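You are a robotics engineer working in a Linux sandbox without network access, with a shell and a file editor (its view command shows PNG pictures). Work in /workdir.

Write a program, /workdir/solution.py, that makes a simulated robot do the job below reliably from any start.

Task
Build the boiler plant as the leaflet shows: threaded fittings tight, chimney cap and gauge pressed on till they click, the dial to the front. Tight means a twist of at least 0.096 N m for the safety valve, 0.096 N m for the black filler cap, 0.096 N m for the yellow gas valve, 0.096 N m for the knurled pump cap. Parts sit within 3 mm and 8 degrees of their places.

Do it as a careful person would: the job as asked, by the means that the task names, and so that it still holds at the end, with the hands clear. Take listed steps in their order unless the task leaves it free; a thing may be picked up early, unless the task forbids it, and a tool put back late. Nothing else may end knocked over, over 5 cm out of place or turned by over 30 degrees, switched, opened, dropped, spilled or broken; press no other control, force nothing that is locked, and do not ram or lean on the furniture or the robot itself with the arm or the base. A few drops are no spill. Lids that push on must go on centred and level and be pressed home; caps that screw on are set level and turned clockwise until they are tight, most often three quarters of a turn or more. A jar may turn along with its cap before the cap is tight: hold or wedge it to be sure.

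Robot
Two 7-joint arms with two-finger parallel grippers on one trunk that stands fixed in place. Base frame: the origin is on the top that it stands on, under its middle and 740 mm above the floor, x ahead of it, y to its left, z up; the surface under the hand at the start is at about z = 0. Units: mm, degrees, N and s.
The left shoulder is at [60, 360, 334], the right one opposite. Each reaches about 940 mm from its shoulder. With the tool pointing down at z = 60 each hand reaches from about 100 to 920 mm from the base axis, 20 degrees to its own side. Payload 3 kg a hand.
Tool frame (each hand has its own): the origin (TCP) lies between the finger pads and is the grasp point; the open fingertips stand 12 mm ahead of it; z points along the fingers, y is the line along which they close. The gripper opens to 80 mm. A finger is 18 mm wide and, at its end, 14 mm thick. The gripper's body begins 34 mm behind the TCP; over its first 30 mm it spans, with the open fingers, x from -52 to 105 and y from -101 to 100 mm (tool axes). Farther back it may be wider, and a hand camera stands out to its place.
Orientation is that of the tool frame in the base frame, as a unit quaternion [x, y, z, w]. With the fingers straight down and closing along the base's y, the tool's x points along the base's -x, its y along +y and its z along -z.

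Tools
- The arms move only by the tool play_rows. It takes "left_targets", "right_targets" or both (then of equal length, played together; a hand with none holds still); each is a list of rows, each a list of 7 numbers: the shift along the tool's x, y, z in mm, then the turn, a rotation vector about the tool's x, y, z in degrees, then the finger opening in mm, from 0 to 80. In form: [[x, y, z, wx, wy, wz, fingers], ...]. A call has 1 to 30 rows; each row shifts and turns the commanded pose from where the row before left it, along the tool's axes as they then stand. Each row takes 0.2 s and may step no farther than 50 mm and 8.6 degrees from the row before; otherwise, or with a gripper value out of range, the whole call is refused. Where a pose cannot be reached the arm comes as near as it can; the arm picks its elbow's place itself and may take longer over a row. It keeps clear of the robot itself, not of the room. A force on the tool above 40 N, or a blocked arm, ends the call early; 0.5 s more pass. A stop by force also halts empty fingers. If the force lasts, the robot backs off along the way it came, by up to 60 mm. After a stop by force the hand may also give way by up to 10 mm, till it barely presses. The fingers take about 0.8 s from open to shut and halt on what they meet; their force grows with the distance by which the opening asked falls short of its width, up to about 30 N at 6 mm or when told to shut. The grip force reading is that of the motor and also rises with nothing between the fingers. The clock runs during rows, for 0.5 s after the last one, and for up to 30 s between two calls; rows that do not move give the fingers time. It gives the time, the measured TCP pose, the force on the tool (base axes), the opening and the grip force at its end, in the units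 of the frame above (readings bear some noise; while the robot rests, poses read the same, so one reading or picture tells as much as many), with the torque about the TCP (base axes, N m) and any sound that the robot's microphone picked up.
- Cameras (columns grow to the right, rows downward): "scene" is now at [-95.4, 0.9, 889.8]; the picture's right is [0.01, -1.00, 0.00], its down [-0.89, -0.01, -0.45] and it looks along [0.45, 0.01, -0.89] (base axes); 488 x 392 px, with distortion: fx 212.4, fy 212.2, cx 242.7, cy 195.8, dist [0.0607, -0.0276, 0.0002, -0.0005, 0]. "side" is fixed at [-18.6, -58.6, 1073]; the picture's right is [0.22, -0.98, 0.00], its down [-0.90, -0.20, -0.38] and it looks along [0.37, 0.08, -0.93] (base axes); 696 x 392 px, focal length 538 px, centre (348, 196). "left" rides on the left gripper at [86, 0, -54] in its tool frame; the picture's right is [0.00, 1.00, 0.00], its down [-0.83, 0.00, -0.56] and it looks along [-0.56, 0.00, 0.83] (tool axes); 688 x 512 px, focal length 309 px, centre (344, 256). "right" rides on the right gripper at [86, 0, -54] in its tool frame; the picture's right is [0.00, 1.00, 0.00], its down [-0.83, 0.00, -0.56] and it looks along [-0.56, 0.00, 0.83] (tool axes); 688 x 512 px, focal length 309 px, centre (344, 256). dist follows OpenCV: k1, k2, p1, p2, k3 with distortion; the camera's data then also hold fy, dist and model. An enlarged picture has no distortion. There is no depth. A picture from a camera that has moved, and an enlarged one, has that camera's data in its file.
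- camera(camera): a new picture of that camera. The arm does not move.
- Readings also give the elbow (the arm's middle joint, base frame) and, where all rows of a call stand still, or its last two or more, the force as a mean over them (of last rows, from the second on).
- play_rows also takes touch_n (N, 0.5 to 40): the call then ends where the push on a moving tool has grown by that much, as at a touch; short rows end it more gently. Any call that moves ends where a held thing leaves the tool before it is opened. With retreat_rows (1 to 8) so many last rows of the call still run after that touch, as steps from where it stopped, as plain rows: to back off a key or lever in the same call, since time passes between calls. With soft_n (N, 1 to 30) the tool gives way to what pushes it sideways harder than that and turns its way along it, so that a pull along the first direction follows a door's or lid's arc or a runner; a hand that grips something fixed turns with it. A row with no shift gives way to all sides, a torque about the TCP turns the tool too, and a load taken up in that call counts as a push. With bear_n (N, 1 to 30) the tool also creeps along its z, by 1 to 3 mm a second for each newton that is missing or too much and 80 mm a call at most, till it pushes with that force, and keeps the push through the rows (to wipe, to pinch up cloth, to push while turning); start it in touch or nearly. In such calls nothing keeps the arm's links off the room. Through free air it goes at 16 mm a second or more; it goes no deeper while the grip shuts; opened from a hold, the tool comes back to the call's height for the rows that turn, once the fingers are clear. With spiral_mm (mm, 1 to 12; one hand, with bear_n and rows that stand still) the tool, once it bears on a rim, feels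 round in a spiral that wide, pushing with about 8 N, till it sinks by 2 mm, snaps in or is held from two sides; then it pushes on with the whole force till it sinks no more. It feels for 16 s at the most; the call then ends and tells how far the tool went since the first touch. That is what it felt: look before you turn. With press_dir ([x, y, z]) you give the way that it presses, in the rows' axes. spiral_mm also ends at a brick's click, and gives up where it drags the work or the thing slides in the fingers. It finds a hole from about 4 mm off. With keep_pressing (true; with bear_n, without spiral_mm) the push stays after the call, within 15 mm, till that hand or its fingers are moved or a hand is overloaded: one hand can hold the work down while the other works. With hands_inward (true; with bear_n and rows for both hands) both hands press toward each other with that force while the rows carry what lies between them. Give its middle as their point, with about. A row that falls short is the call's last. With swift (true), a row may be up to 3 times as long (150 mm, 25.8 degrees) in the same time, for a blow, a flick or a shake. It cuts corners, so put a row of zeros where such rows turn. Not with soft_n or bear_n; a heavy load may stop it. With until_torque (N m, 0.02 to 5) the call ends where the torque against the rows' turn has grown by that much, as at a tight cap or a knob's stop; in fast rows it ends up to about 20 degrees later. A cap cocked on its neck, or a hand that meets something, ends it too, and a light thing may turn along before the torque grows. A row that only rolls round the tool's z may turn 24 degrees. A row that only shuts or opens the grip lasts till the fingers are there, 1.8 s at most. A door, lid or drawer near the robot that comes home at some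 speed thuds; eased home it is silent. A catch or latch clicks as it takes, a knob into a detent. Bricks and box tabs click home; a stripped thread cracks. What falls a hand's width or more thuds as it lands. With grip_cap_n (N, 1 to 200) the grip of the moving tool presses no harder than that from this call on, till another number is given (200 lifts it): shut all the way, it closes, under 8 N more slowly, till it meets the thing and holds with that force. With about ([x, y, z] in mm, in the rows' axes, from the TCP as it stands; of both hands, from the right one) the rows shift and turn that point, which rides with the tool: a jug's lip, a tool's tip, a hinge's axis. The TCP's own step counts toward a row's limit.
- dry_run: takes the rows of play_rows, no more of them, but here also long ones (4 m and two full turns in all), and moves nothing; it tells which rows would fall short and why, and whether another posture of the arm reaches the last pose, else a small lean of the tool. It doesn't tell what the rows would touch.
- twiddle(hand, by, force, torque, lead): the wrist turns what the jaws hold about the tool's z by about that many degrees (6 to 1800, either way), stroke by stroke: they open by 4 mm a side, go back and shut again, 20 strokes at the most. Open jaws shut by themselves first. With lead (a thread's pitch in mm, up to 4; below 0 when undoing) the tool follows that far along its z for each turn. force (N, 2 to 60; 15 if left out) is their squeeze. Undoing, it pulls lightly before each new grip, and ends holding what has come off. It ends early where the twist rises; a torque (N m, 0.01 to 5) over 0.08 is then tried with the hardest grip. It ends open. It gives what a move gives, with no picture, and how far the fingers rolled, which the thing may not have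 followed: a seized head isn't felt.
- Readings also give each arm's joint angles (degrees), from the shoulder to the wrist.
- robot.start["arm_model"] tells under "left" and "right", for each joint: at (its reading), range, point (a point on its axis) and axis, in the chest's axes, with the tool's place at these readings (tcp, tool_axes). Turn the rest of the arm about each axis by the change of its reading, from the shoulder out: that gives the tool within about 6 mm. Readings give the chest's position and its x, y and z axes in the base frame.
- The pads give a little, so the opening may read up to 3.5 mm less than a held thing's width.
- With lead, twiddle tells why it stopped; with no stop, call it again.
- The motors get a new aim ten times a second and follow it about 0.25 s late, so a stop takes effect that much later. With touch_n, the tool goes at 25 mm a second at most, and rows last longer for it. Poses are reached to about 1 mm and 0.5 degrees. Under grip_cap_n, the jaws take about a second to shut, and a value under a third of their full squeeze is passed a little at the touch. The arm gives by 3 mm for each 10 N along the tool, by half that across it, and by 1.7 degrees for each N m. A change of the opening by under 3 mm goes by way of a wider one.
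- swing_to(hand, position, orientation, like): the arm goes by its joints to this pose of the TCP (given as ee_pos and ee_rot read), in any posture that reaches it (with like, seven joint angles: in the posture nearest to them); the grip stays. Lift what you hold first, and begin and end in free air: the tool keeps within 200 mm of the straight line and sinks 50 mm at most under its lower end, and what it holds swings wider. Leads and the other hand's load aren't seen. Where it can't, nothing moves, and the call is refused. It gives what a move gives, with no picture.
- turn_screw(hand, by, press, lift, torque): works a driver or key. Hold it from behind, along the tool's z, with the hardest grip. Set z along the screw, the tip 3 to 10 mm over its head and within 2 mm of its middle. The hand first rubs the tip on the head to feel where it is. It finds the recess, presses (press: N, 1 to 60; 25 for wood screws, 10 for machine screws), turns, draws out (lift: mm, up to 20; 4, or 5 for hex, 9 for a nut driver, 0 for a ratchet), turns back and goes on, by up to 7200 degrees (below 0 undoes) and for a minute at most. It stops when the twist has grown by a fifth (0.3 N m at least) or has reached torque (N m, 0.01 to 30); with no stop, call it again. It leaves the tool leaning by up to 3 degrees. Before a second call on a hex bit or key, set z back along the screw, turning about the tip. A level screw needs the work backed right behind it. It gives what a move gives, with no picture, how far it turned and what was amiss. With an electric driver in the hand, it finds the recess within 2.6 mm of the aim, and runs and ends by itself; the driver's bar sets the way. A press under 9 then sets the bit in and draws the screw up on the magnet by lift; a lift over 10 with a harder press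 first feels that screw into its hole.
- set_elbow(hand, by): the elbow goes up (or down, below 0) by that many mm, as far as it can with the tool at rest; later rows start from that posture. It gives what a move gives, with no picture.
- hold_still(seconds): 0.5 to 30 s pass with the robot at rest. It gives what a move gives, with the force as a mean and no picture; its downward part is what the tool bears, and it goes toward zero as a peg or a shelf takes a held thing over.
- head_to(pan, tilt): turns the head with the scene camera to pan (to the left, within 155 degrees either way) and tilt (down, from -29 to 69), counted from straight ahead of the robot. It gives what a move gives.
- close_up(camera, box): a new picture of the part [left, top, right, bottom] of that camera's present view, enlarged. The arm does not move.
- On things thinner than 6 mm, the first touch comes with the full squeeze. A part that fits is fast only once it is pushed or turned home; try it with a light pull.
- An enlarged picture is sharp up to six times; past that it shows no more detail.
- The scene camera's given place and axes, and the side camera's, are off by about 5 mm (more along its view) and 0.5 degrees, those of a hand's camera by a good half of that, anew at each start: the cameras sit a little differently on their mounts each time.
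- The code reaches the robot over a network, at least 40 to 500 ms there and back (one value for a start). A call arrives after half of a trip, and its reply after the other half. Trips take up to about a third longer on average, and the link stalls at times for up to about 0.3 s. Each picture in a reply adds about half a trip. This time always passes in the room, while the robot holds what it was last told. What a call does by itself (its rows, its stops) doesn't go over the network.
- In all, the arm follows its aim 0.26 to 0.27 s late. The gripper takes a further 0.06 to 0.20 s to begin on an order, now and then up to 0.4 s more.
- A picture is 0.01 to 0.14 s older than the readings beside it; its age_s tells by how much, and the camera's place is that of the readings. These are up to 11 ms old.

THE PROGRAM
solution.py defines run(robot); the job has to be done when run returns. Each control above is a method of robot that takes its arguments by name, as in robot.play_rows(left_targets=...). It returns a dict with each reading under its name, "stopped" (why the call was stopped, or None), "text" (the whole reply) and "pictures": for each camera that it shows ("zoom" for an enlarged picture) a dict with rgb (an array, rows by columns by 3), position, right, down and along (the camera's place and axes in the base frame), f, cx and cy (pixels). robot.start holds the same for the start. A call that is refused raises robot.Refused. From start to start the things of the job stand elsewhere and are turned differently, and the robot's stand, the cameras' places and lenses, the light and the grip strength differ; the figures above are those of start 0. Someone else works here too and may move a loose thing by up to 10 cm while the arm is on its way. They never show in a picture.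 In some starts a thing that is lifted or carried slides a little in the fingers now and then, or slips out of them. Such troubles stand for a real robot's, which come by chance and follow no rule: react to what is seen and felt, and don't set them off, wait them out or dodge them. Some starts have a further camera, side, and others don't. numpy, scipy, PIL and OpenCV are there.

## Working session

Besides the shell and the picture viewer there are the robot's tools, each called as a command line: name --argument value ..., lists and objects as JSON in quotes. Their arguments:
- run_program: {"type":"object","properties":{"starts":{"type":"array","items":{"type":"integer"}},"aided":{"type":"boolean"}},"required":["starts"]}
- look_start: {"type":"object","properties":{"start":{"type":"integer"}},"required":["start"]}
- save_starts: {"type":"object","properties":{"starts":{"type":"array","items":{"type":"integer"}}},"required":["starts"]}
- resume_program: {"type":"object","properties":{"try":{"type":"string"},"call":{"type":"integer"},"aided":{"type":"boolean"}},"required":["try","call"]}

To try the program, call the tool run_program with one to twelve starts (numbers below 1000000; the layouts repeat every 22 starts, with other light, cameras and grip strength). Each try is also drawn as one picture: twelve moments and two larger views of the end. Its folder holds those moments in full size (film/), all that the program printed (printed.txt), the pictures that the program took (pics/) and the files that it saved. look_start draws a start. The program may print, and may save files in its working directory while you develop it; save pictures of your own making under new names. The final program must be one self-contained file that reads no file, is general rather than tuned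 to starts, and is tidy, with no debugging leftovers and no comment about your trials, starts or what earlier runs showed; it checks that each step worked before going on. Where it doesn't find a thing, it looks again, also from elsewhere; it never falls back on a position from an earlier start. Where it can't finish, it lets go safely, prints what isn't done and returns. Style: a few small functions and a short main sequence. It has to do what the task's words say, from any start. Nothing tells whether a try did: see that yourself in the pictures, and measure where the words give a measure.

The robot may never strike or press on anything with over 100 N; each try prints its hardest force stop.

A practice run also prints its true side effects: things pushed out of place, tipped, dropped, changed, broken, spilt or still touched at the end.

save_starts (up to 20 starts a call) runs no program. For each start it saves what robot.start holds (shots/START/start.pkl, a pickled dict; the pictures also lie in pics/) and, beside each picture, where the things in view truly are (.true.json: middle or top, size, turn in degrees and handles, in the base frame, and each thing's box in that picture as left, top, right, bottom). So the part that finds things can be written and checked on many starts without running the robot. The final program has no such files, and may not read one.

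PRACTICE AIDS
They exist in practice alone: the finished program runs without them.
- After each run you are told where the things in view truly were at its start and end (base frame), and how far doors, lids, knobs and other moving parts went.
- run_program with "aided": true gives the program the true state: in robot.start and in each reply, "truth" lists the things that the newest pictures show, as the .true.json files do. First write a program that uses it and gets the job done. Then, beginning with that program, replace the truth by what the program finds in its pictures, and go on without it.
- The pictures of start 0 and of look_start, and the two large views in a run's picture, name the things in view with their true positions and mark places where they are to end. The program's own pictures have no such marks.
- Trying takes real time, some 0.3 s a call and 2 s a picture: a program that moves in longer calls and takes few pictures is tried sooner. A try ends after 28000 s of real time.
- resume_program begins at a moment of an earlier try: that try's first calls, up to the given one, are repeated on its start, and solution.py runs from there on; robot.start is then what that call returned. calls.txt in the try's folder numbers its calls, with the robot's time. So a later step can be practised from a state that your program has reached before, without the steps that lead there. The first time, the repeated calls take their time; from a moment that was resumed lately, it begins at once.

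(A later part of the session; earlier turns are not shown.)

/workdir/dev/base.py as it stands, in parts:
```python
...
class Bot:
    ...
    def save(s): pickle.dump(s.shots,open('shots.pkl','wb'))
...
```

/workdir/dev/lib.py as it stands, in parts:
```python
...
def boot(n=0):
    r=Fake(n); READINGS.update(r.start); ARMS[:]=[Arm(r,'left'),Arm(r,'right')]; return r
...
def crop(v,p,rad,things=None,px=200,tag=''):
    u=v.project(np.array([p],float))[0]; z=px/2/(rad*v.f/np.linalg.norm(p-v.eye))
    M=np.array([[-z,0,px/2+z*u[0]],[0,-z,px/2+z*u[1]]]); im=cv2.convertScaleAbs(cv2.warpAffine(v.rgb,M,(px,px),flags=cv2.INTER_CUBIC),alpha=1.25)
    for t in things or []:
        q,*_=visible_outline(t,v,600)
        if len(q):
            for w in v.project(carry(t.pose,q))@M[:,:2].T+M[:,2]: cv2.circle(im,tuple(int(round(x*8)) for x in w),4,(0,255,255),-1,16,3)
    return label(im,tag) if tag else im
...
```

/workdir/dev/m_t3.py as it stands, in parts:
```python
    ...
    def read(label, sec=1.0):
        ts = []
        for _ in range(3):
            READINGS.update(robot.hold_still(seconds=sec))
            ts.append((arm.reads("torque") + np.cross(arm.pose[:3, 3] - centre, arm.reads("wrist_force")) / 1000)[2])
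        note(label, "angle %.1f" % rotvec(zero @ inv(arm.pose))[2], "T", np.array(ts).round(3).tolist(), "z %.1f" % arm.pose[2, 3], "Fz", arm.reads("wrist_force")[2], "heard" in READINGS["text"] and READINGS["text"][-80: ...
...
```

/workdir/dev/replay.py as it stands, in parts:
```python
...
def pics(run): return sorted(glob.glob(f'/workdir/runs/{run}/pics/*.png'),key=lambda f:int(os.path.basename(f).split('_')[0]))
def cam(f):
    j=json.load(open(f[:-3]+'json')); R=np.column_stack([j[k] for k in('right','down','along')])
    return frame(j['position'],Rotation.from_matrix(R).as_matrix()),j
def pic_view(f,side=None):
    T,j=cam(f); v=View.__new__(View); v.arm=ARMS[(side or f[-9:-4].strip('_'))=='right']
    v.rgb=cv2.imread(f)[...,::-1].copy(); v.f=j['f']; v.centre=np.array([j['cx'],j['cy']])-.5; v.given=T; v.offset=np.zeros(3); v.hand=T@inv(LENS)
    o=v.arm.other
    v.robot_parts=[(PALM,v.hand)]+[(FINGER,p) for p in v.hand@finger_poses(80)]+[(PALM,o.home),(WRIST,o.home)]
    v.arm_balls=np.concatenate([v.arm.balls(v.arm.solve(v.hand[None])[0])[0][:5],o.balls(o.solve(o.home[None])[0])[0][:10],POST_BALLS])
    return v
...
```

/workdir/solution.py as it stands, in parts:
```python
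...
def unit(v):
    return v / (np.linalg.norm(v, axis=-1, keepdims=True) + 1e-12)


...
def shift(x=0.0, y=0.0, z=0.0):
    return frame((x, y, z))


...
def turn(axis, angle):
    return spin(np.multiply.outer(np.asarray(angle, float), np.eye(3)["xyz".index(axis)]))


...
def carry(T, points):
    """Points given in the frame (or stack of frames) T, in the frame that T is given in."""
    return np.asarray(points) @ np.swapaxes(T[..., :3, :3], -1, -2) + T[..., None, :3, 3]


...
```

run_program --starts '[92,93,89,90,91,94,95,99,102,105]'

```text
start 92: the program ran to its end; ended at 3241 s after 1579 calls; force stops 0; side effects: none; picture: runs/044_start92/film.png
truly, at the start (base frame, mm): boiler bedplate middle [380.0, 0.0, 7.0], turned -90.0 degrees; ceramic burner middle [329.0, 340.0, 34.0], turned -81.0 degrees; boiler saddle middle [156.0, 96.0, 23.0], turned -125.0 degrees; boiler saddle middle [259.0, 18.0, 23.0], turned -16.0 degrees; copper boiler middle [479.0, 323.0, 47.0], turned -81.0 degrees; steam dome middle [174.0, -367.0, 15.0], turned 145.0 degrees; black chimney middle [245.0, 193.0, 40.0], turned -52.0 degrees; red gas tank middle [589.0, 293.0, 31.0], turned 67.0 degrees; blue water tank middle [417.0, 227.0, 34.0], turned -81.0 degrees; hand pump middle [162.0, 237.0, 27.0], turned -145.0 degrees; wing valve middle [566.0, -284.0, 10.0], turned -60.0 degrees; pump ram middle [411.0, -218.0, 34.0], turned 177.0 degrees; yellow gas pipe middle [304.0, -167.0, 21.0], turned -12.0 degrees; white feed pipe middle [502.0, -398.0, 31.0], turned -175.0 degrees; blue water pipe middle [339.0, -343.0, 31.0], turned 122.0 degrees; safety valve middle [293.0, -91.0, 30.0], turned 16.0 degrees
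truly, at the end (base frame, mm): boiler bedplate middle [380.0, 0.0, 7.0], turned -90.0 degrees; ceramic burner middle [407.0, 0.0, 32.0], turned -90.0 degrees; boiler saddle middle [425.0, 103.0, 31.0], turned 90.0 degrees; boiler saddle middle [425.0, -101.0, 31.0], turned 90.0 degrees; copper boiler middle [417.0, 1.0, 79.0], turned -90.0 degrees; steam dome middle [426.0, -8.0, 116.0], turned -49.0 degrees; black chimney middle [426.0, 69.0, 132.0], turned 139.0 degrees; red gas tank middle [326.0, 83.0, 39.0], turned -90.0 degrees; blue water tank middle [322.0, -112.0, 32.0], turned -81.0 degrees; hand pump middle [322.0, -25.0, 32.0], turned -90.0 degrees; wing valve middle [321.0, -17.0, 39.0], turned 38.0 degrees; pump ram middle [323.0, -46.0, 52.0], turned -83.0 degrees; yellow gas pipe middle [352.0, 56.0, 69.0], turned 0.0 degrees; white feed pipe middle [354.0, 20.0, 69.0], turned -179.0 degrees; blue water pipe middle [323.0, -91.0, 69.0], turned 89.0 degrees; safety valve middle [426.0, 29.0, 123.0], turned 10.0 degrees
The boiler plant is built.

start 93: the program ran to its end; ended at 2730 s after 1334 calls; force stops 0; side effects: none; picture: runs/044_start93/film.png
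truly, at the start (base frame, mm): boiler bedplate middle [321.0, 84.0, 7.0], turned -15.0 degrees; ceramic burner middle [328.0, 431.0, 34.0], turned -78.0 degrees; boiler saddle middle [185.0, 339.0, 10.0], turned -129.0 degrees; boiler saddle middle [412.0, 263.0, 23.0], turned -88.0 degrees; copper boiler middle [479.0, 422.0, 47.0], turned -78.0 degrees; steam dome middle [170.0, -158.0, 15.0], turned 170.0 degrees; black chimney middle [270.0, 291.0, 40.0], turned -78.0 degrees; red gas tank middle [167.0, 475.0, 36.0], turned 90.0 degrees; blue water tank middle [349.0, 298.0, 34.0], turned 68.0 degrees; hand pump middle [587.0, 414.0, 24.0], turned -102.0 degrees; wing valve middle [466.0, 31.0, 10.0], turned 4.0 degrees; pump ram middle [592.0, -186.0, 24.0], turned -91.0 degrees; yellow gas pipe middle [222.0, -18.0, 21.0], turned 95.0 degrees; white feed pipe middle [396.0, -258.0, 31.0], turned -80.0 degrees; blue water pipe middle [318.0, -185.0, 31.0], turned -168.0 degrees; safety valve middle [176.0, 130.0, 22.0], turned -34.0 degrees
truly, at the end (base frame, mm): boiler bedplate middle [321.0, 84.0, 7.0], turned -15.0 degrees; ceramic burner middle [328.0, 110.0, 32.0], turned -15.0 degrees; boiler saddle middle [431.0, 100.0, 31.0], turned 165.0 degrees; boiler saddle middle [234.0, 154.0, 31.0], turned -15.0 degrees; copper boiler middle [330.0, 119.0, 79.0], turned -15.0 degrees; steam dome middle [341.0, 124.0, 116.0], turned 114.0 degrees; black chimney middle [267.0, 145.0, 132.0], turned 15.0 degrees; red gas tank middle [227.0, 53.0, 39.0], turned -15.0 degrees; blue water tank middle [415.0, -1.0, 32.0], turned -1.0 degrees; hand pump middle [330.0, 21.0, 32.0], turned -15.0 degrees; wing valve middle [323.0, 23.0, 39.0], turned -138.0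 degrees; pump ram middle [350.0, 15.0, 52.0], turned -9.0 degrees; yellow gas pipe middle [259.0, 72.0, 69.0], turned 75.0 degrees; white feed pipe middle [296.0, 63.0, 69.0], turned -105.0 degrees; blue water pipe middle [394.0, 4.0, 69.0], turned -14.0 degrees; safety valve middle [305.0, 134.0, 123.0], turned 69.0 degrees
The boiler plant is built.

start 89: the program ran to its end; ended at 2700 s after 1323 calls; force stops 0; side effects: none; picture: runs/044_start89/film.png
truly, at the start (base frame, mm): boiler bedplate middle [380.0, -50.0, 7.0], turned -90.0 degrees; ceramic burner middle [328.0, 281.0, 34.0], turned -78.0 degrees; boiler saddle middle [367.0, 141.0, 33.0], turned -144.0 degrees; boiler saddle middle [244.0, -46.0, 23.0], turned -67.0 degrees; copper boiler middle [479.0, 272.0, 47.0], turned -78.0 degrees; steam dome middle [395.0, -204.0, 15.0], turned -169.0 degrees; black chimney middle [270.0, 141.0, 40.0], turned -78.0 degrees; red gas tank middle [227.0, 190.0, 41.0], turned 137.0 degrees; blue water tank middle [213.0, 283.0, 34.0], turned 8.0 degrees; hand pump middle [405.0, 302.0, 34.0], turned -78.0 degrees; wing valve middle [457.0, -176.0, 18.0], turned 162.0 degrees; pump ram middle [255.0, -171.0, 24.0], turned -46.0 degrees; yellow gas pipe middle [191.0, -183.0, 21.0], turned -132.0 degrees; white feed pipe middle [468.0, 42.0, 15.0], turned 59.0 degrees; blue water pipe middle [595.0, -392.0, 21.0], turned 91.0 degrees; safety valve middle [393.0, -503.0, 22.0], turned -12.0 degrees
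truly, at the end (base frame, mm): boiler bedplate middle [380.0, -50.0, 7.0], turned -90.0 degrees; ceramic burner middle [408.0, -49.0, 32.0], turned -90.0 degrees; boiler saddle middle [426.0, 52.0, 31.0], turned 90.0 degrees; boiler saddle middle [426.0, -152.0, 31.0], turned -90.0 degrees; copper boiler middle [417.0, -50.0, 79.0], turned -90.0 degrees; steam dome middle [425.0, -59.0, 116.0], turned -159.0 degrees; black chimney middle [426.0, 17.0, 132.0], turned 4.0 degrees; red gas tank middle [326.0, 32.0, 39.0], turned -89.0 degrees; blue water tank middle [322.0, -163.0, 32.0], turned 38.0 degrees; hand pump middle [322.0, -75.0, 32.0], turned -90.0 degrees; wing valve middle [323.0, -67.0, 39.0], turned -56.0 degrees; pump ram middle [322.0, -96.0, 52.0], turned 152.0 degrees; yellow gas pipe middle [354.0, 6.0, 69.0], turned 1.0 degrees; white feed pipe middle [355.0, -31.0, 69.0], turned -180.0 degrees; blue water pipe middle [322.0, -141.0, 69.0], turned 90.0 degrees; safety valve middle [426.0, -22.0, 123.0], turned 22.0 degrees
The boiler plant is built.

start 90: the program ran to its end; ended at 2878 s after 1344 calls; force stops 0; side effects: none; picture: runs/044_start90/film.png
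truly, at the start (base frame, mm): boiler bedplate middle [255.0, 99.0, 7.0], turned 22.0 degrees; ceramic burner middle [318.0, 445.0, 34.0], turned -73.0 degrees; boiler saddle middle [174.0, 346.0, 23.0], turned 11.0 degrees; boiler saddle middle [161.0, 434.0, 23.0], turned 27.0 degrees; copper boiler middle [469.0, 450.0, 47.0], turned -73.0 degrees; steam dome middle [417.0, -214.0, 25.0], turned -44.0 degrees; black chimney middle [273.0, 301.0, 40.0], turned -73.0 degrees; red gas tank middle [378.0, 322.0, 41.0], turned 23.0 degrees; blue water tank middle [490.0, 196.0, 24.0], turned -83.0 degrees; hand pump middle [392.0, 473.0, 34.0], turned -73.0 degrees; pump ram middle [158.0, -90.0, 24.0], turned -29.0 degrees; yellow gas pipe middle [260.0, 45.0, 29.0], turned -179.0 degrees; white feed pipe middle [291.0, -23.0, 21.0], turned 88.0 degrees; blue water pipe middle [593.0, -190.0, 21.0], turned -164.0 degrees; safety valve middle [517.0, -127.0, 32.0], turned -80.0 degrees; black filler cap middle [229.0, -213.0, 20.0], turned -43.0 degrees
truly, at the end (base frame, mm): boiler bedplate middle [255.0, 99.0, 7.0], turned 22.0 degrees; ceramic burner middle [245.0, 124.0, 32.0], turned 21.0 degrees; boiler saddle middle [143.0, 104.0, 31.0], turned 21.0 degrees; boiler saddle middle [333.0, 179.0, 31.0], turned 22.0 degrees; copper boiler middle [241.0, 133.0, 79.0], turned 22.0 degrees; steam dome middle [247.0, 144.0, 116.0], turned 84.0 degrees; black chimney middle [176.0, 117.0, 132.0], turned -151.0 degrees; red gas tank middle [198.0, 19.0, 39.0], turned 23.0 degrees; blue water tank middle [381.0, 86.0, 32.0], turned 94.0 degrees; hand pump middle [299.0, 54.0, 32.0], turned 22.0 degrees; pump ram middle [319.0, 61.0, 52.0], turned -67.0 degrees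; yellow gas pipe middle [213.0, 53.0, 69.0], turned -67.0 degrees; white feed pipe middle [247.0, 68.0, 69.0], turned -69.0 degrees; blue water pipe middle [361.0, 79.0, 69.0], turned -158.0 degrees; safety valve middle [212.0, 131.0, 123.0], turned -30.0 degrees; black filler cap middle [280.0, 158.0, 111.0], turned -57.0 degrees
The boiler plant is built.

start 91: the program ran to its end; ended at 2457 s after 1255 calls; force stops 0; side effects: none; picture: runs/044_start91/film.png
truly, at the start (base frame, mm): boiler bedplate middle [380.0, -50.0, 7.0], turned -90.0 degrees; ceramic burner middle [295.0, 434.0, 26.0], turned 144.0 degrees; boiler saddle middle [194.0, 190.0, 23.0], turned 65.0 degrees; boiler saddle middle [138.0, 66.0, 23.0], turned -68.0 degrees; copper boiler middle [482.0, 316.0, 47.0], turned -77.0 degrees; steam dome middle [419.0, -523.0, 15.0], turned -149.0 degrees; black chimney middle [274.0, 154.0, 40.0], turned -80.0 degrees; red gas tank middle [215.0, -43.0, 31.0], turned 126.0 degrees; blue water tank middle [193.0, 264.0, 29.0], turned -135.0 degrees; hand pump middle [354.0, 263.0, 34.0], turned 83.0 degrees; wing valve middle [605.0, -411.0, 6.0], turned -47.0 degrees; pump ram middle [416.0, -262.0, 34.0], turned -175.0 degrees; yellow gas pipe middle [217.0, -130.0, 21.0], turned 141.0 degrees; white feed pipe middle [510.0, -308.0, 31.0], turned -122.0 degrees; blue water pipe middle [560.0, -462.0, 21.0], turned -157.0 degrees; safety valve middle [491.0, -490.0, 22.0], turned 66.0 degrees
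truly, at the end (base frame, mm): boiler bedplate middle [380.0, -50.0, 7.0], turned -90.0 degrees; ceramic burner middle [407.0, -50.0, 32.0], turned -90.0 degrees; boiler saddle middle [426.0, -151.0, 31.0], turned 90.0 degrees; boiler saddle middle [425.0, 53.0, 31.0], turned 90.0 degrees; copper boiler middle [417.0, -49.0, 79.0], turned -90.0 degrees; steam dome middle [426.0, -58.0, 116.0], turned -28.0 degrees; black chimney middle [425.0, 19.0, 132.0], turned -169.0 degrees; red gas tank middle [326.0, 33.0, 39.0], turned -90.0 degrees; blue water tank middle [322.0, -163.0, 32.0], turned 137.0 degrees; hand pump middle [322.0, -75.0, 32.0], turned -90.0 degrees; wing valve middle [323.0, -67.0, 39.0], turned -146.0 degrees; pump ram middle [323.0, -96.0, 52.0], turned -99.0 degrees; yellow gas pipe middle [352.0, 7.0, 69.0], turned 180.0 degrees; white feed pipe middle [354.0, -30.0, 69.0], turned -179.0 degrees; blue water pipe middle [322.0, -141.0, 69.0], turned -90.0 degrees; safety valve middle [425.0, -21.0, 123.0], turned 83.0 degrees
The boiler plant is built.

start 94: the program ran to its end; ended at 3050 s after 1621 calls; force stops 0; side effects: none; picture: runs/044_start94/film.png
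truly, at the start (base frame, mm): boiler bedplate middle [380.0, 50.0, 7.0], turned -90.0 degrees; ceramic burner middle [206.0, 320.0, 34.0], turned -139.0 degrees; boiler saddle middle [283.0, 498.0, 23.0], turned 45.0 degrees; boiler saddle middle [569.0, 369.0, 23.0], turned 0.0 degrees; copper boiler middle [473.0, 379.0, 47.0], turned -77.0 degrees; steam dome middle [389.0, -385.0, 20.0], turned 153.0 degrees; black chimney middle [268.0, 243.0, 40.0], turned -77.0 degrees; red gas tank middle [369.0, 254.0, 41.0], turned 115.0 degrees; blue water tank middle [246.0, 45.0, 24.0], turned 41.0 degrees; hand pump middle [345.0, 498.0, 31.0], turned 81.0 degrees; pump ram middle [163.0, -170.0, 24.0], turned -119.0 degrees; yellow gas pipe middle [310.0, 114.0, 13.0], turned 6.0 degrees; white feed pipe middle [481.0, 141.0, 16.0], turned -2.0 degrees; blue water pipe middle [295.0, -49.0, 16.0], turned -118.0 degrees; safety valve middle [177.0, -281.0, 22.0], turned -98.0 degrees; black filler cap middle [266.0, -225.0, 19.0], turned -36.0 degrees
truly, at the end (base frame, mm): boiler bedplate middle [380.0, 50.0, 7.0], turned -90.0 degrees; ceramic burner middle [407.0, 50.0, 32.0], turned -90.0 degrees; boiler saddle middle [426.0, 152.0, 31.0], turned -90.0 degrees; boiler saddle middle [425.0, -51.0, 31.0], turned -90.0 degrees; copper boiler middle [417.0, 50.0, 79.0], turned -90.0 degrees; steam dome middle [426.0, 41.0, 116.0], turned -84.0 degrees; black chimney middle [426.0, 119.0, 132.0], turned 87.0 degrees; red gas tank middle [326.0, 132.0, 39.0], turned -89.0 degrees; blue water tank middle [322.0, -63.0, 32.0], turned 129.0 degrees; hand pump middle [322.0, 25.0, 32.0], turned -90.0 degrees; pump ram middle [323.0, 3.0, 52.0], turned 37.0 degrees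; yellow gas pipe middle [353.0, 107.0, 69.0], turned -180.0 degrees; white feed pipe middle [354.0, 69.0, 69.0], turned -179.0 degrees; blue water pipe middle [322.0, -41.0, 69.0], turned 89.0 degrees; safety valve middle [426.0, 78.0, 123.0], turned -121.0 degrees; black filler cap middle [425.0, 5.0, 111.0], turned -9.0 degrees
The boiler plant is built.

start 95: the program ran to its end; ended at 2747 s after 1411 calls; force stops 0; side effects: none; picture: runs/044_start95/film.png
truly, at the start (base frame, mm): boiler bedplate middle [380.0, 50.0, 7.0], turned -90.0 degrees; ceramic burner middle [212.0, 488.0, 24.0], turned -172.0 degrees; boiler saddle middle [135.0, 137.0, 23.0], turned -147.0 degrees; boiler saddle middle [421.0, 500.0, 30.0], turned 17.0 degrees; copper boiler middle [461.0, 351.0, 47.0], turned -80.0 degrees; steam dome middle [441.0, -147.0, 25.0], turned 35.0 degrees; black chimney middle [270.0, 241.0, 40.0], turned -78.0 degrees; red gas tank middle [137.0, 242.0, 31.0], turned -176.0 degrees; blue water tank middle [198.0, 41.0, 24.0], turned -60.0 degrees; hand pump middle [346.0, 390.0, 34.0], turned -103.0 degrees; wing valve middle [262.0, -230.0, 20.0], turned -153.0 degrees; pump ram middle [376.0, -163.0, 34.0], turned 25.0 degrees; yellow gas pipe middle [611.0, -291.0, 7.0], turned 31.0 degrees; white feed pipe middle [486.0, -381.0, 21.0], turned -119.0 degrees; blue water pipe middle [213.0, -374.0, 21.0], turned 127.0 degrees; safety valve middle [251.0, 20.0, 8.0], turned 180.0 degrees
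truly, at the end (base frame, mm): boiler bedplate middle [380.0, 50.0, 7.0], turned -90.0 degrees; ceramic burner middle [407.0, 50.0, 32.0], turned -90.0 degrees; boiler saddle middle [425.0, -52.0, 31.0], turned 90.0 degrees; boiler saddle middle [426.0, 152.0, 31.0], turned -90.0 degrees; copper boiler middle [416.0, 50.0, 79.0], turned -90.0 degrees; steam dome middle [425.0, 42.0, 116.0], turned 99.0 degrees; black chimney middle [426.0, 118.0, 132.0], turned 34.0 degrees; red gas tank middle [326.0, 132.0, 39.0], turned -89.0 degrees; blue water tank middle [321.0, -63.0, 32.0], turned -152.0 degrees; hand pump middle [322.0, 25.0, 32.0], turned -90.0 degrees; wing valve middle [322.0, 33.0, 39.0], turned -102.0 degrees; pump ram middle [322.0, 4.0, 52.0], turned 78.0 degrees; yellow gas pipe middle [353.0, 105.0, 69.0], turned 0.0 degrees; white feed pipe middle [355.0, 69.0, 69.0], turned -180.0 degrees; blue water pipe middle [321.0, -41.0, 69.0], turned -90.0 degrees; safety valve middle [425.0, 78.0, 123.0], turned 59.0 degrees
The boiler plant is built.

start 99: the program ran to its end; ended at 2723 s after 1343 calls; force stops 0; side effects: none; picture: runs/044_start99/film.png
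truly, at the start (base frame, mm): boiler bedplate middle [380.0, 0.0, 7.0], turned -90.0 degrees; ceramic burner middle [218.0, 445.0, 26.0], turned 57.0 degrees; boiler saddle middle [157.0, 259.0, 23.0], turned 17.0 degrees; boiler saddle middle [169.0, 181.0, 23.0], turned -130.0 degrees; copper boiler middle [479.0, 322.0, 47.0], turned -78.0 degrees; steam dome middle [459.0, -438.0, 15.0], turned -158.0 degrees; black chimney middle [270.0, 191.0, 40.0], turned -78.0 degrees; red gas tank middle [219.0, 86.0, 31.0], turned 7.0 degrees; blue water tank middle [321.0, 379.0, 34.0], turned 137.0 degrees; hand pump middle [405.0, 352.0, 34.0], turned -78.0 degrees; wing valve middle [186.0, -90.0, 10.0], turned 163.0 degrees; pump ram middle [435.0, -61.0, 32.0], turned -115.0 degrees; yellow gas pipe middle [268.0, -176.0, 21.0], turned -150.0 degrees; white feed pipe middle [154.0, -163.0, 21.0], turned 149.0 degrees; blue water pipe middle [191.0, -363.0, 21.0], turned -56.0 degrees; safety valve middle [299.0, -318.0, 32.0], turned -102.0 degrees
truly, at the end (base frame, mm): boiler bedplate middle [380.0, 0.0, 7.0], turned -90.0 degrees; ceramic burner middle [407.0, 0.0, 32.0], turned -90.0 degrees; boiler saddle middle [425.0, -102.0, 31.0], turned -90.0 degrees; boiler saddle middle [425.0, 102.0, 31.0], turned 90.0 degrees; copper boiler middle [416.0, 0.0, 79.0], turned -90.0 degrees; steam dome middle [424.0, -10.0, 116.0], turned -154.0 degrees; black chimney middle [424.0, 68.0, 132.0], turned 57.0 degrees; red gas tank middle [326.0, 82.0, 39.0], turned -90.0 degrees; blue water tank middle [323.0, -113.0, 32.0], turned -152.0 degrees; hand pump middle [322.0, -25.0, 32.0], turned -90.0 degrees; wing valve middle [323.0, -17.0, 39.0], turned -166.0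 degrees; pump ram middle [323.0, -46.0, 52.0], turned -167.0 degrees; yellow gas pipe middle [353.0, 56.0, 69.0], turned 1.0 degrees; white feed pipe middle [354.0, 19.0, 69.0], turned 0.0 degrees; blue water pipe middle [323.0, -91.0, 69.0], turned -90.0 degrees; safety valve middle [424.0, 28.0, 123.0], turned -29.0 degrees
The boiler plant is built.

start 102: the program ran to its end; ended at 2719 s after 1336 calls; force stops 0; side effects: none; picture: runs/044_start102/film.png
truly, at the start (base frame, mm): boiler bedplate middle [380.0, 50.0, 7.0], turned -90.0 degrees; ceramic burner middle [328.0, 381.0, 34.0], turned -78.0 degrees; boiler saddle middle [232.0, 103.0, 23.0], turned -89.0 degrees; boiler saddle middle [172.0, 194.0, 23.0], turned 159.0 degrees; copper boiler middle [479.0, 372.0, 47.0], turned -78.0 degrees; steam dome middle [262.0, -44.0, 15.0], turned 143.0 degrees; black chimney middle [270.0, 241.0, 40.0], turned -78.0 degrees; red gas tank middle [208.0, 443.0, 41.0], turned 85.0 degrees; blue water tank middle [236.0, 314.0, 34.0], turned 11.0 degrees; hand pump middle [405.0, 402.0, 34.0], turned -78.0 degrees; wing valve middle [437.0, -242.0, 20.0], turned -99.0 degrees; pump ram middle [166.0, -159.0, 24.0], turned -3.0 degrees; yellow gas pipe middle [491.0, -56.0, 21.0], turned 131.0 degrees; white feed pipe middle [360.0, 85.0, 29.0], turned -155.0 degrees; blue water pipe middle [440.0, -397.0, 21.0], turned 123.0 degrees; safety valve middle [518.0, -335.0, 32.0], turned -65.0 degrees
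truly, at the end (base frame, mm): boiler bedplate middle [380.0, 50.0, 7.0], turned -90.0 degrees; ceramic burner middle [408.0, 50.0, 32.0], turned -90.0 degrees; boiler saddle middle [425.0, 152.0, 31.0], turned 90.0 degrees; boiler saddle middle [425.0, -51.0, 31.0], turned 90.0 degrees; copper boiler middle [415.0, 51.0, 79.0], turned -90.0 degrees; steam dome middle [424.0, 42.0, 116.0], turned -64.0 degrees; black chimney middle [425.0, 118.0, 132.0], turned -8.0 degrees; red gas tank middle [326.0, 132.0, 39.0], turned -89.0 degrees; blue water tank middle [322.0, -63.0, 32.0], turned -43.0 degrees; hand pump middle [322.0, 25.0, 32.0], turned -89.0 degrees; wing valve middle [322.0, 32.0, 39.0], turned 124.0 degrees; pump ram middle [323.0, 4.0, 52.0], turned -150.0 degrees; yellow gas pipe middle [354.0, 106.0, 69.0], turned -180.0 degrees; white feed pipe middle [353.0, 69.0, 69.0], turned -178.0 degrees; blue water pipe middle [322.0, -41.0, 69.0], turned -90.0 degrees; safety valve middle [424.0, 79.0, 123.0], turned -22.0 degrees
The boiler plant is built.

start 105: the program ran to its end; ended at 2704 s after 1420 calls; force stops 0; side effects: none; picture: runs/044_start105/film.png
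truly, at the start (base frame, mm): boiler bedplate middle [380.0, 50.0, 7.0], turned -90.0 degrees; ceramic burner middle [220.0, 268.0, 34.0], turned -81.0 degrees; boiler saddle middle [330.0, 383.0, 33.0], turned -169.0 degrees; boiler saddle middle [175.0, 170.0, 23.0], turned 53.0 degrees; copper boiler middle [483.0, 381.0, 47.0], turned -78.0 degrees; steam dome middle [419.0, -103.0, 19.0], turned 57.0 degrees; black chimney middle [274.0, 250.0, 40.0], turned -78.0 degrees; red gas tank middle [361.0, 301.0, 41.0], turned -69.0 degrees; blue water tank middle [262.0, 396.0, 34.0], turned -77.0 degrees; hand pump middle [409.0, 412.0, 34.0], turned -78.0 degrees; wing valve middle [573.0, -196.0, 10.0], turned -43.0 degrees; pump ram middle [447.0, -171.0, 34.0], turned -174.0 degrees; yellow gas pipe middle [486.0, 111.0, 11.0], turned 100.0 degrees; white feed pipe middle [445.0, -34.0, 29.0], turned 135.0 degrees; blue water pipe middle [258.0, -321.0, 31.0], turned 31.0 degrees; safety valve middle [400.0, 51.0, 30.0], turned -80.0 degrees
truly, at the end (base frame, mm): boiler bedplate middle [380.0, 50.0, 7.0], turned -90.0 degrees; ceramic burner middle [407.0, 50.0, 32.0], turned -90.0 degrees; boiler saddle middle [424.0, -52.0, 31.0], turned -90.0 degrees; boiler saddle middle [424.0, 152.0, 31.0], turned -90.0 degrees; copper boiler middle [415.0, 50.0, 79.0], turned -90.0 degrees; steam dome middle [424.0, 41.0, 116.0], turned 142.0 degrees; black chimney middle [424.0, 118.0, 132.0], turned 159.0 degrees; red gas tank middle [326.0, 132.0, 39.0], turned -90.0 degrees; blue water tank middle [322.0, -63.0, 32.0], turned -6.0 degrees; hand pump middle [322.0, 25.0, 32.0], turned -90.0 degrees; wing valve middle [321.0, 33.0, 39.0], turned 159.0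 degrees; pump ram middle [321.0, 4.0, 52.0], turned 140.0 degrees; yellow gas pipe middle [352.0, 106.0, 69.0], turned -179.0 degrees; white feed pipe middle [353.0, 69.0, 69.0], turned 1.0 degrees; blue water pipe middle [322.0, -42.0, 69.0], turned -89.0 degrees; safety valve middle [424.0, 78.0, 123.0], turned -86.0 degrees
The boiler plant is built.
```

```bash
cd /workdir; cmp solution.py bak/solution_044.py && cmp solution.py runs/044_start92/solution.py && echo same; export OMP_NUM_THREADS=1; cat > tmp/h.py <<'E'
import sys; sys.argv=sys.argv[:1]
exec(open('dev/replay.py').read()); boot(0); QUIET=True
PL={92:(380,0,-90),93:(321,84,-15),89:(380,-50,-90),90:(255,99,22),91:(380,-50,-90),94:(380,50,-90),95:(380,50,-90),99:(380,0,-90),102:(380,50,-90),105:(380,50,-90)}
tiles=[]
for n,(x,y,a) in PL.items():
    fs=pics(f'044_start{n}'); whole=[f for f in fs if f.endswith(('left.png','right.png')) and '/000_' not in f]
    nums=[int(os.path.basename(f).split('_')[0]) for f in whole[22:]]
    groups=[]
    for k in nums:
        if groups and k-groups[-1][-1]<22: groups[-1].append(k)
        else: groups.append([k])
    print(n,[(g[0],len(g)) for g in groups])
    T=shift(x,y)@turn('z',a); c=carry(T,[(0,0,70)])[0]; front=-T[:3,1]
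    last=sorted(whole[-4:],key=lambda f:-unit(cam(f)[0][:3,3]-c)@front)[:2]
    for f in last:
        v=pic_view(f); tiles.append(crop(v,c,165,px=400,tag=str(n)))
cv2.imwrite('tmp/end44.png',np.vstack([np.hstack(tiles[i:i+5]) for i in range(0,20,5)])[...,::-1])
E
python3 tmp/h.py
```

```text
same
92 [(778, 30), (1640, 4)]
93 [(630, 9), (1390, 4)]
89 [(1379, 4)]
90 [(303, 9), (1404, 4)]
91 [(1311, 4)]
94 [(209, 25), (792, 9), (1683, 4)]
95 [(768, 34), (1469, 4)]
99 [(815, 9), (1400, 4)]
102 [(1392, 4)]
105 [(1163, 9), (1478, 4)]
```

View /workdir/tmp/end44.png

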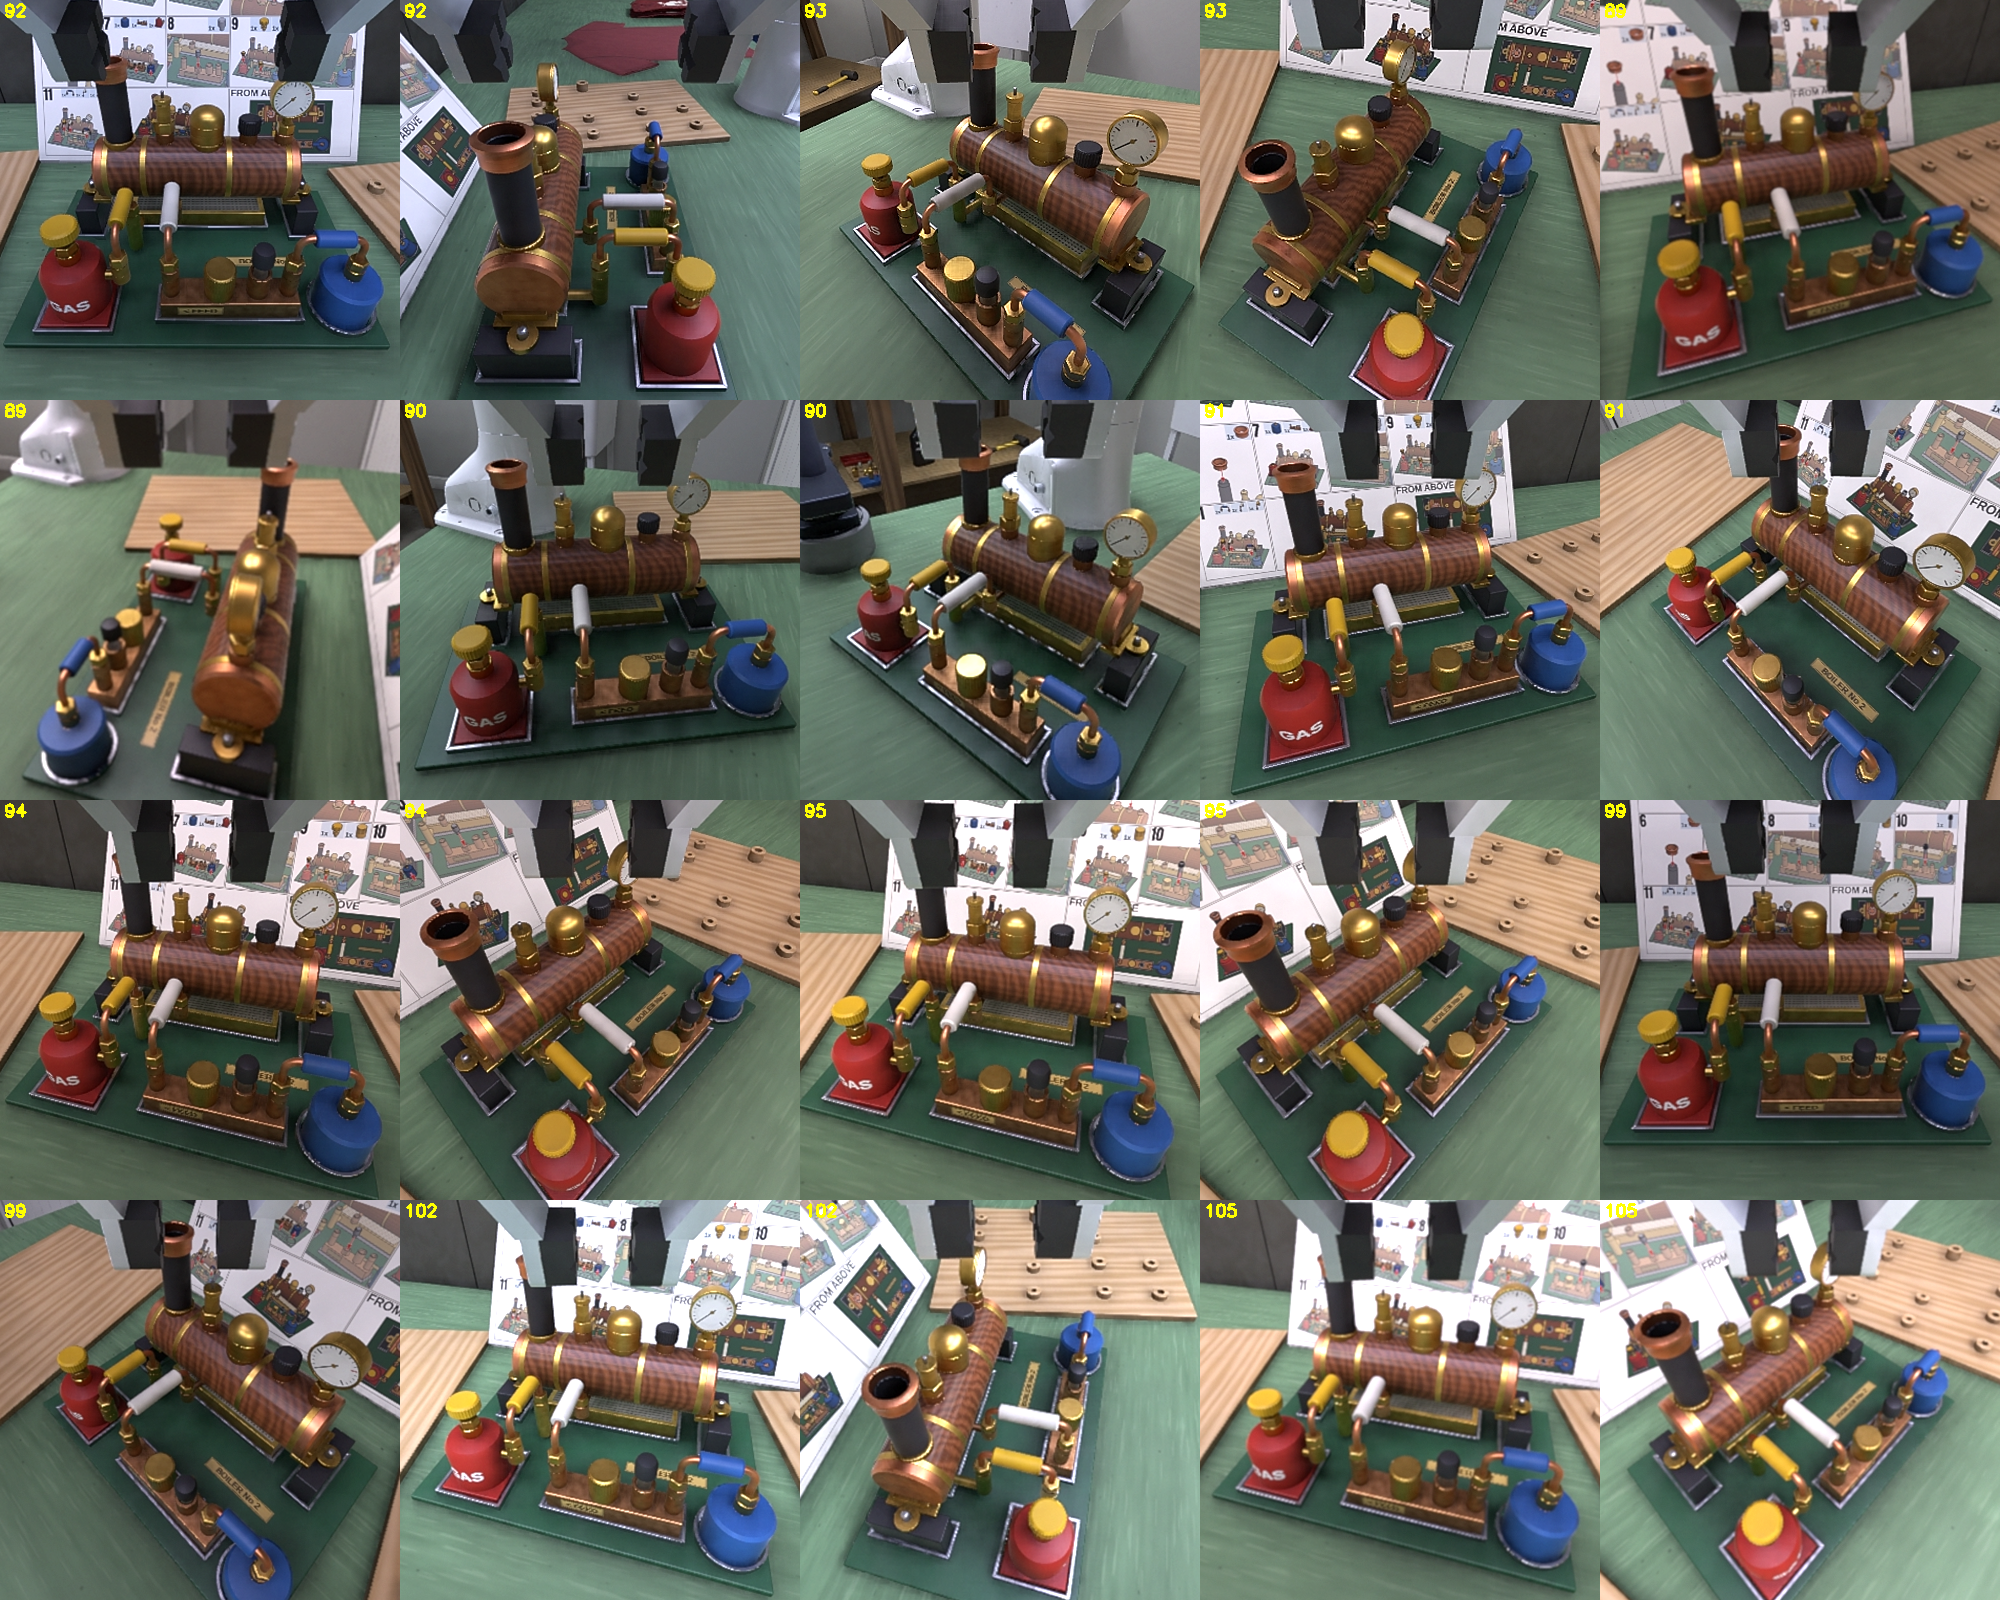

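```bash
cd /workdir; cmp solution.py bak/solution_044.py && echo same; ls runs | grep 044; ls runs/044_start92; cat runs/044_start92/printed.txt | head -30; head -20 runs/044_start92/calls.txt; ls runs/044_start92/pics | sed -n '1,12p'
```

```text
same
044_start102
044_start105
044_start89
044_start90
044_start91
044_start92
044_start93
044_start94
044_start95
044_start99
calls.txt
film
film.png
pics
printed.txt
solution.py
The boiler plant is built.
1 0.3 s dry_run
2 3.3 s play_rows
3 3.5 s dry_run
4 6.8 s play_rows
5 7.0 s camera
6 7.4 s dry_run
7 12.7 s play_rows
8 12.8 s camera
9 13.2 s dry_run
10 16.7 s play_rows
11 16.9 s camera
12 17.3 s dry_run
13 21.6 s play_rows
14 21.8 s dry_run
15 24.7 s play_rows
16 24.9 s camera
17 25.2 s dry_run
18 30.5 s play_rows
19 30.7 s camera
20 31.1 s dry_run
000_left.json
000_left.png
000_right.json
000_right.png
000_scene.json
000_scene.png
000_side.json
000_side.png
006_left.json
006_left.png
010_left.json
010_left.png
```

```bash
cd /workdir; cat > tmp/sheet_search.py <<'E'
import glob, os
from PIL import Image, ImageDraw
cases=[(92,778),(93,630),(90,303),(94,209),(94,792),(95,768),(99,815),(105,1163)]
W,H=344,256
for part in (0,1):
    cs=cases[part*4:part*4+4]
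    S=Image.new('RGB',(W*5,H*len(cs)))
    for r,(s,n) in enumerate(cs):
        fs=sorted(glob.glob(f'runs/044_start{s}/pics/*.png'),key=lambda f:int(os.path.basename(f).split('_')[0]))
        num=lambda f:int(os.path.basename(f).split('_')[0])
        pre=[f for f in fs if num(f)<n][-4:]+[f for f in fs if num(f)>=n][:1]
        for c,f in enumerate(pre):
            im=Image.open(f).convert('RGB').resize((W,H))
            ImageDraw.Draw(im).text((4,4),f'{s} {os.path.basename(f)}',fill=(255,255,0))
            S.paste(im,(c*W,r*H))
    S.save(f'tmp/search44_{part}.png')
E
python3 tmp/sheet_search.py
for p in "92 778" "93 630" "90 303" "94 209" "94 792" "95 768" "99 815" "105 1163"; do set -- $p; echo "== $1 $2"; ls runs/044_start$1/pics/*.png | xargs -n1 basename | sort -n | awk -F_ -v n=$2 '$1>n-45 && $1<=n' | tr '\n' ' '; echo; done
```

```text
== 92 778
741_zoom.png 744_zoom.png 752_zoom.png 762_zoom.png 763_zoom.png 764_zoom.png 766_zoom.png 767_zoom.png 778_left.png 
== 93 630
586_zoom.png 598_zoom.png 599_zoom.png 600_zoom.png 602_zoom.png 603_zoom.png 612_zoom.png 615_zoom.png 618_zoom.png 621_zoom.png 627_zoom.png 630_left.png 
== 90 303
265_zoom.png 266_zoom.png 267_zoom.png 269_zoom.png 270_zoom.png 280_zoom.png 283_zoom.png 287_zoom.png 290_zoom.png 294_zoom.png 303_left.png 
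== 94 209
175_zoom.png 178_zoom.png 181_zoom.png 185_zoom.png 189_zoom.png 202_zoom.png 205_zoom.png 209_left.png 
== 94 792
759_zoom.png 762_zoom.png 768_zoom.png 771_zoom.png 779_zoom.png 792_left.png 
== 95 768
729_zoom.png 739_zoom.png 740_zoom.png 741_zoom.png 743_zoom.png 744_zoom.png 754_zoom.png 759_zoom.png 762_zoom.png 765_zoom.png 768_left.png 
== 99 815
773_zoom.png 784_zoom.png 785_zoom.png 786_zoom.png 788_zoom.png 789_zoom.png 798_zoom.png 801_zoom.png 804_zoom.png 807_zoom.png 811_zoom.png 815_right.png 
== 105 1163
1141_zoom.png 1144_zoom.png 1150_zoom.png 1153_zoom.png 1158_zoom.png 1163_left.png 
```

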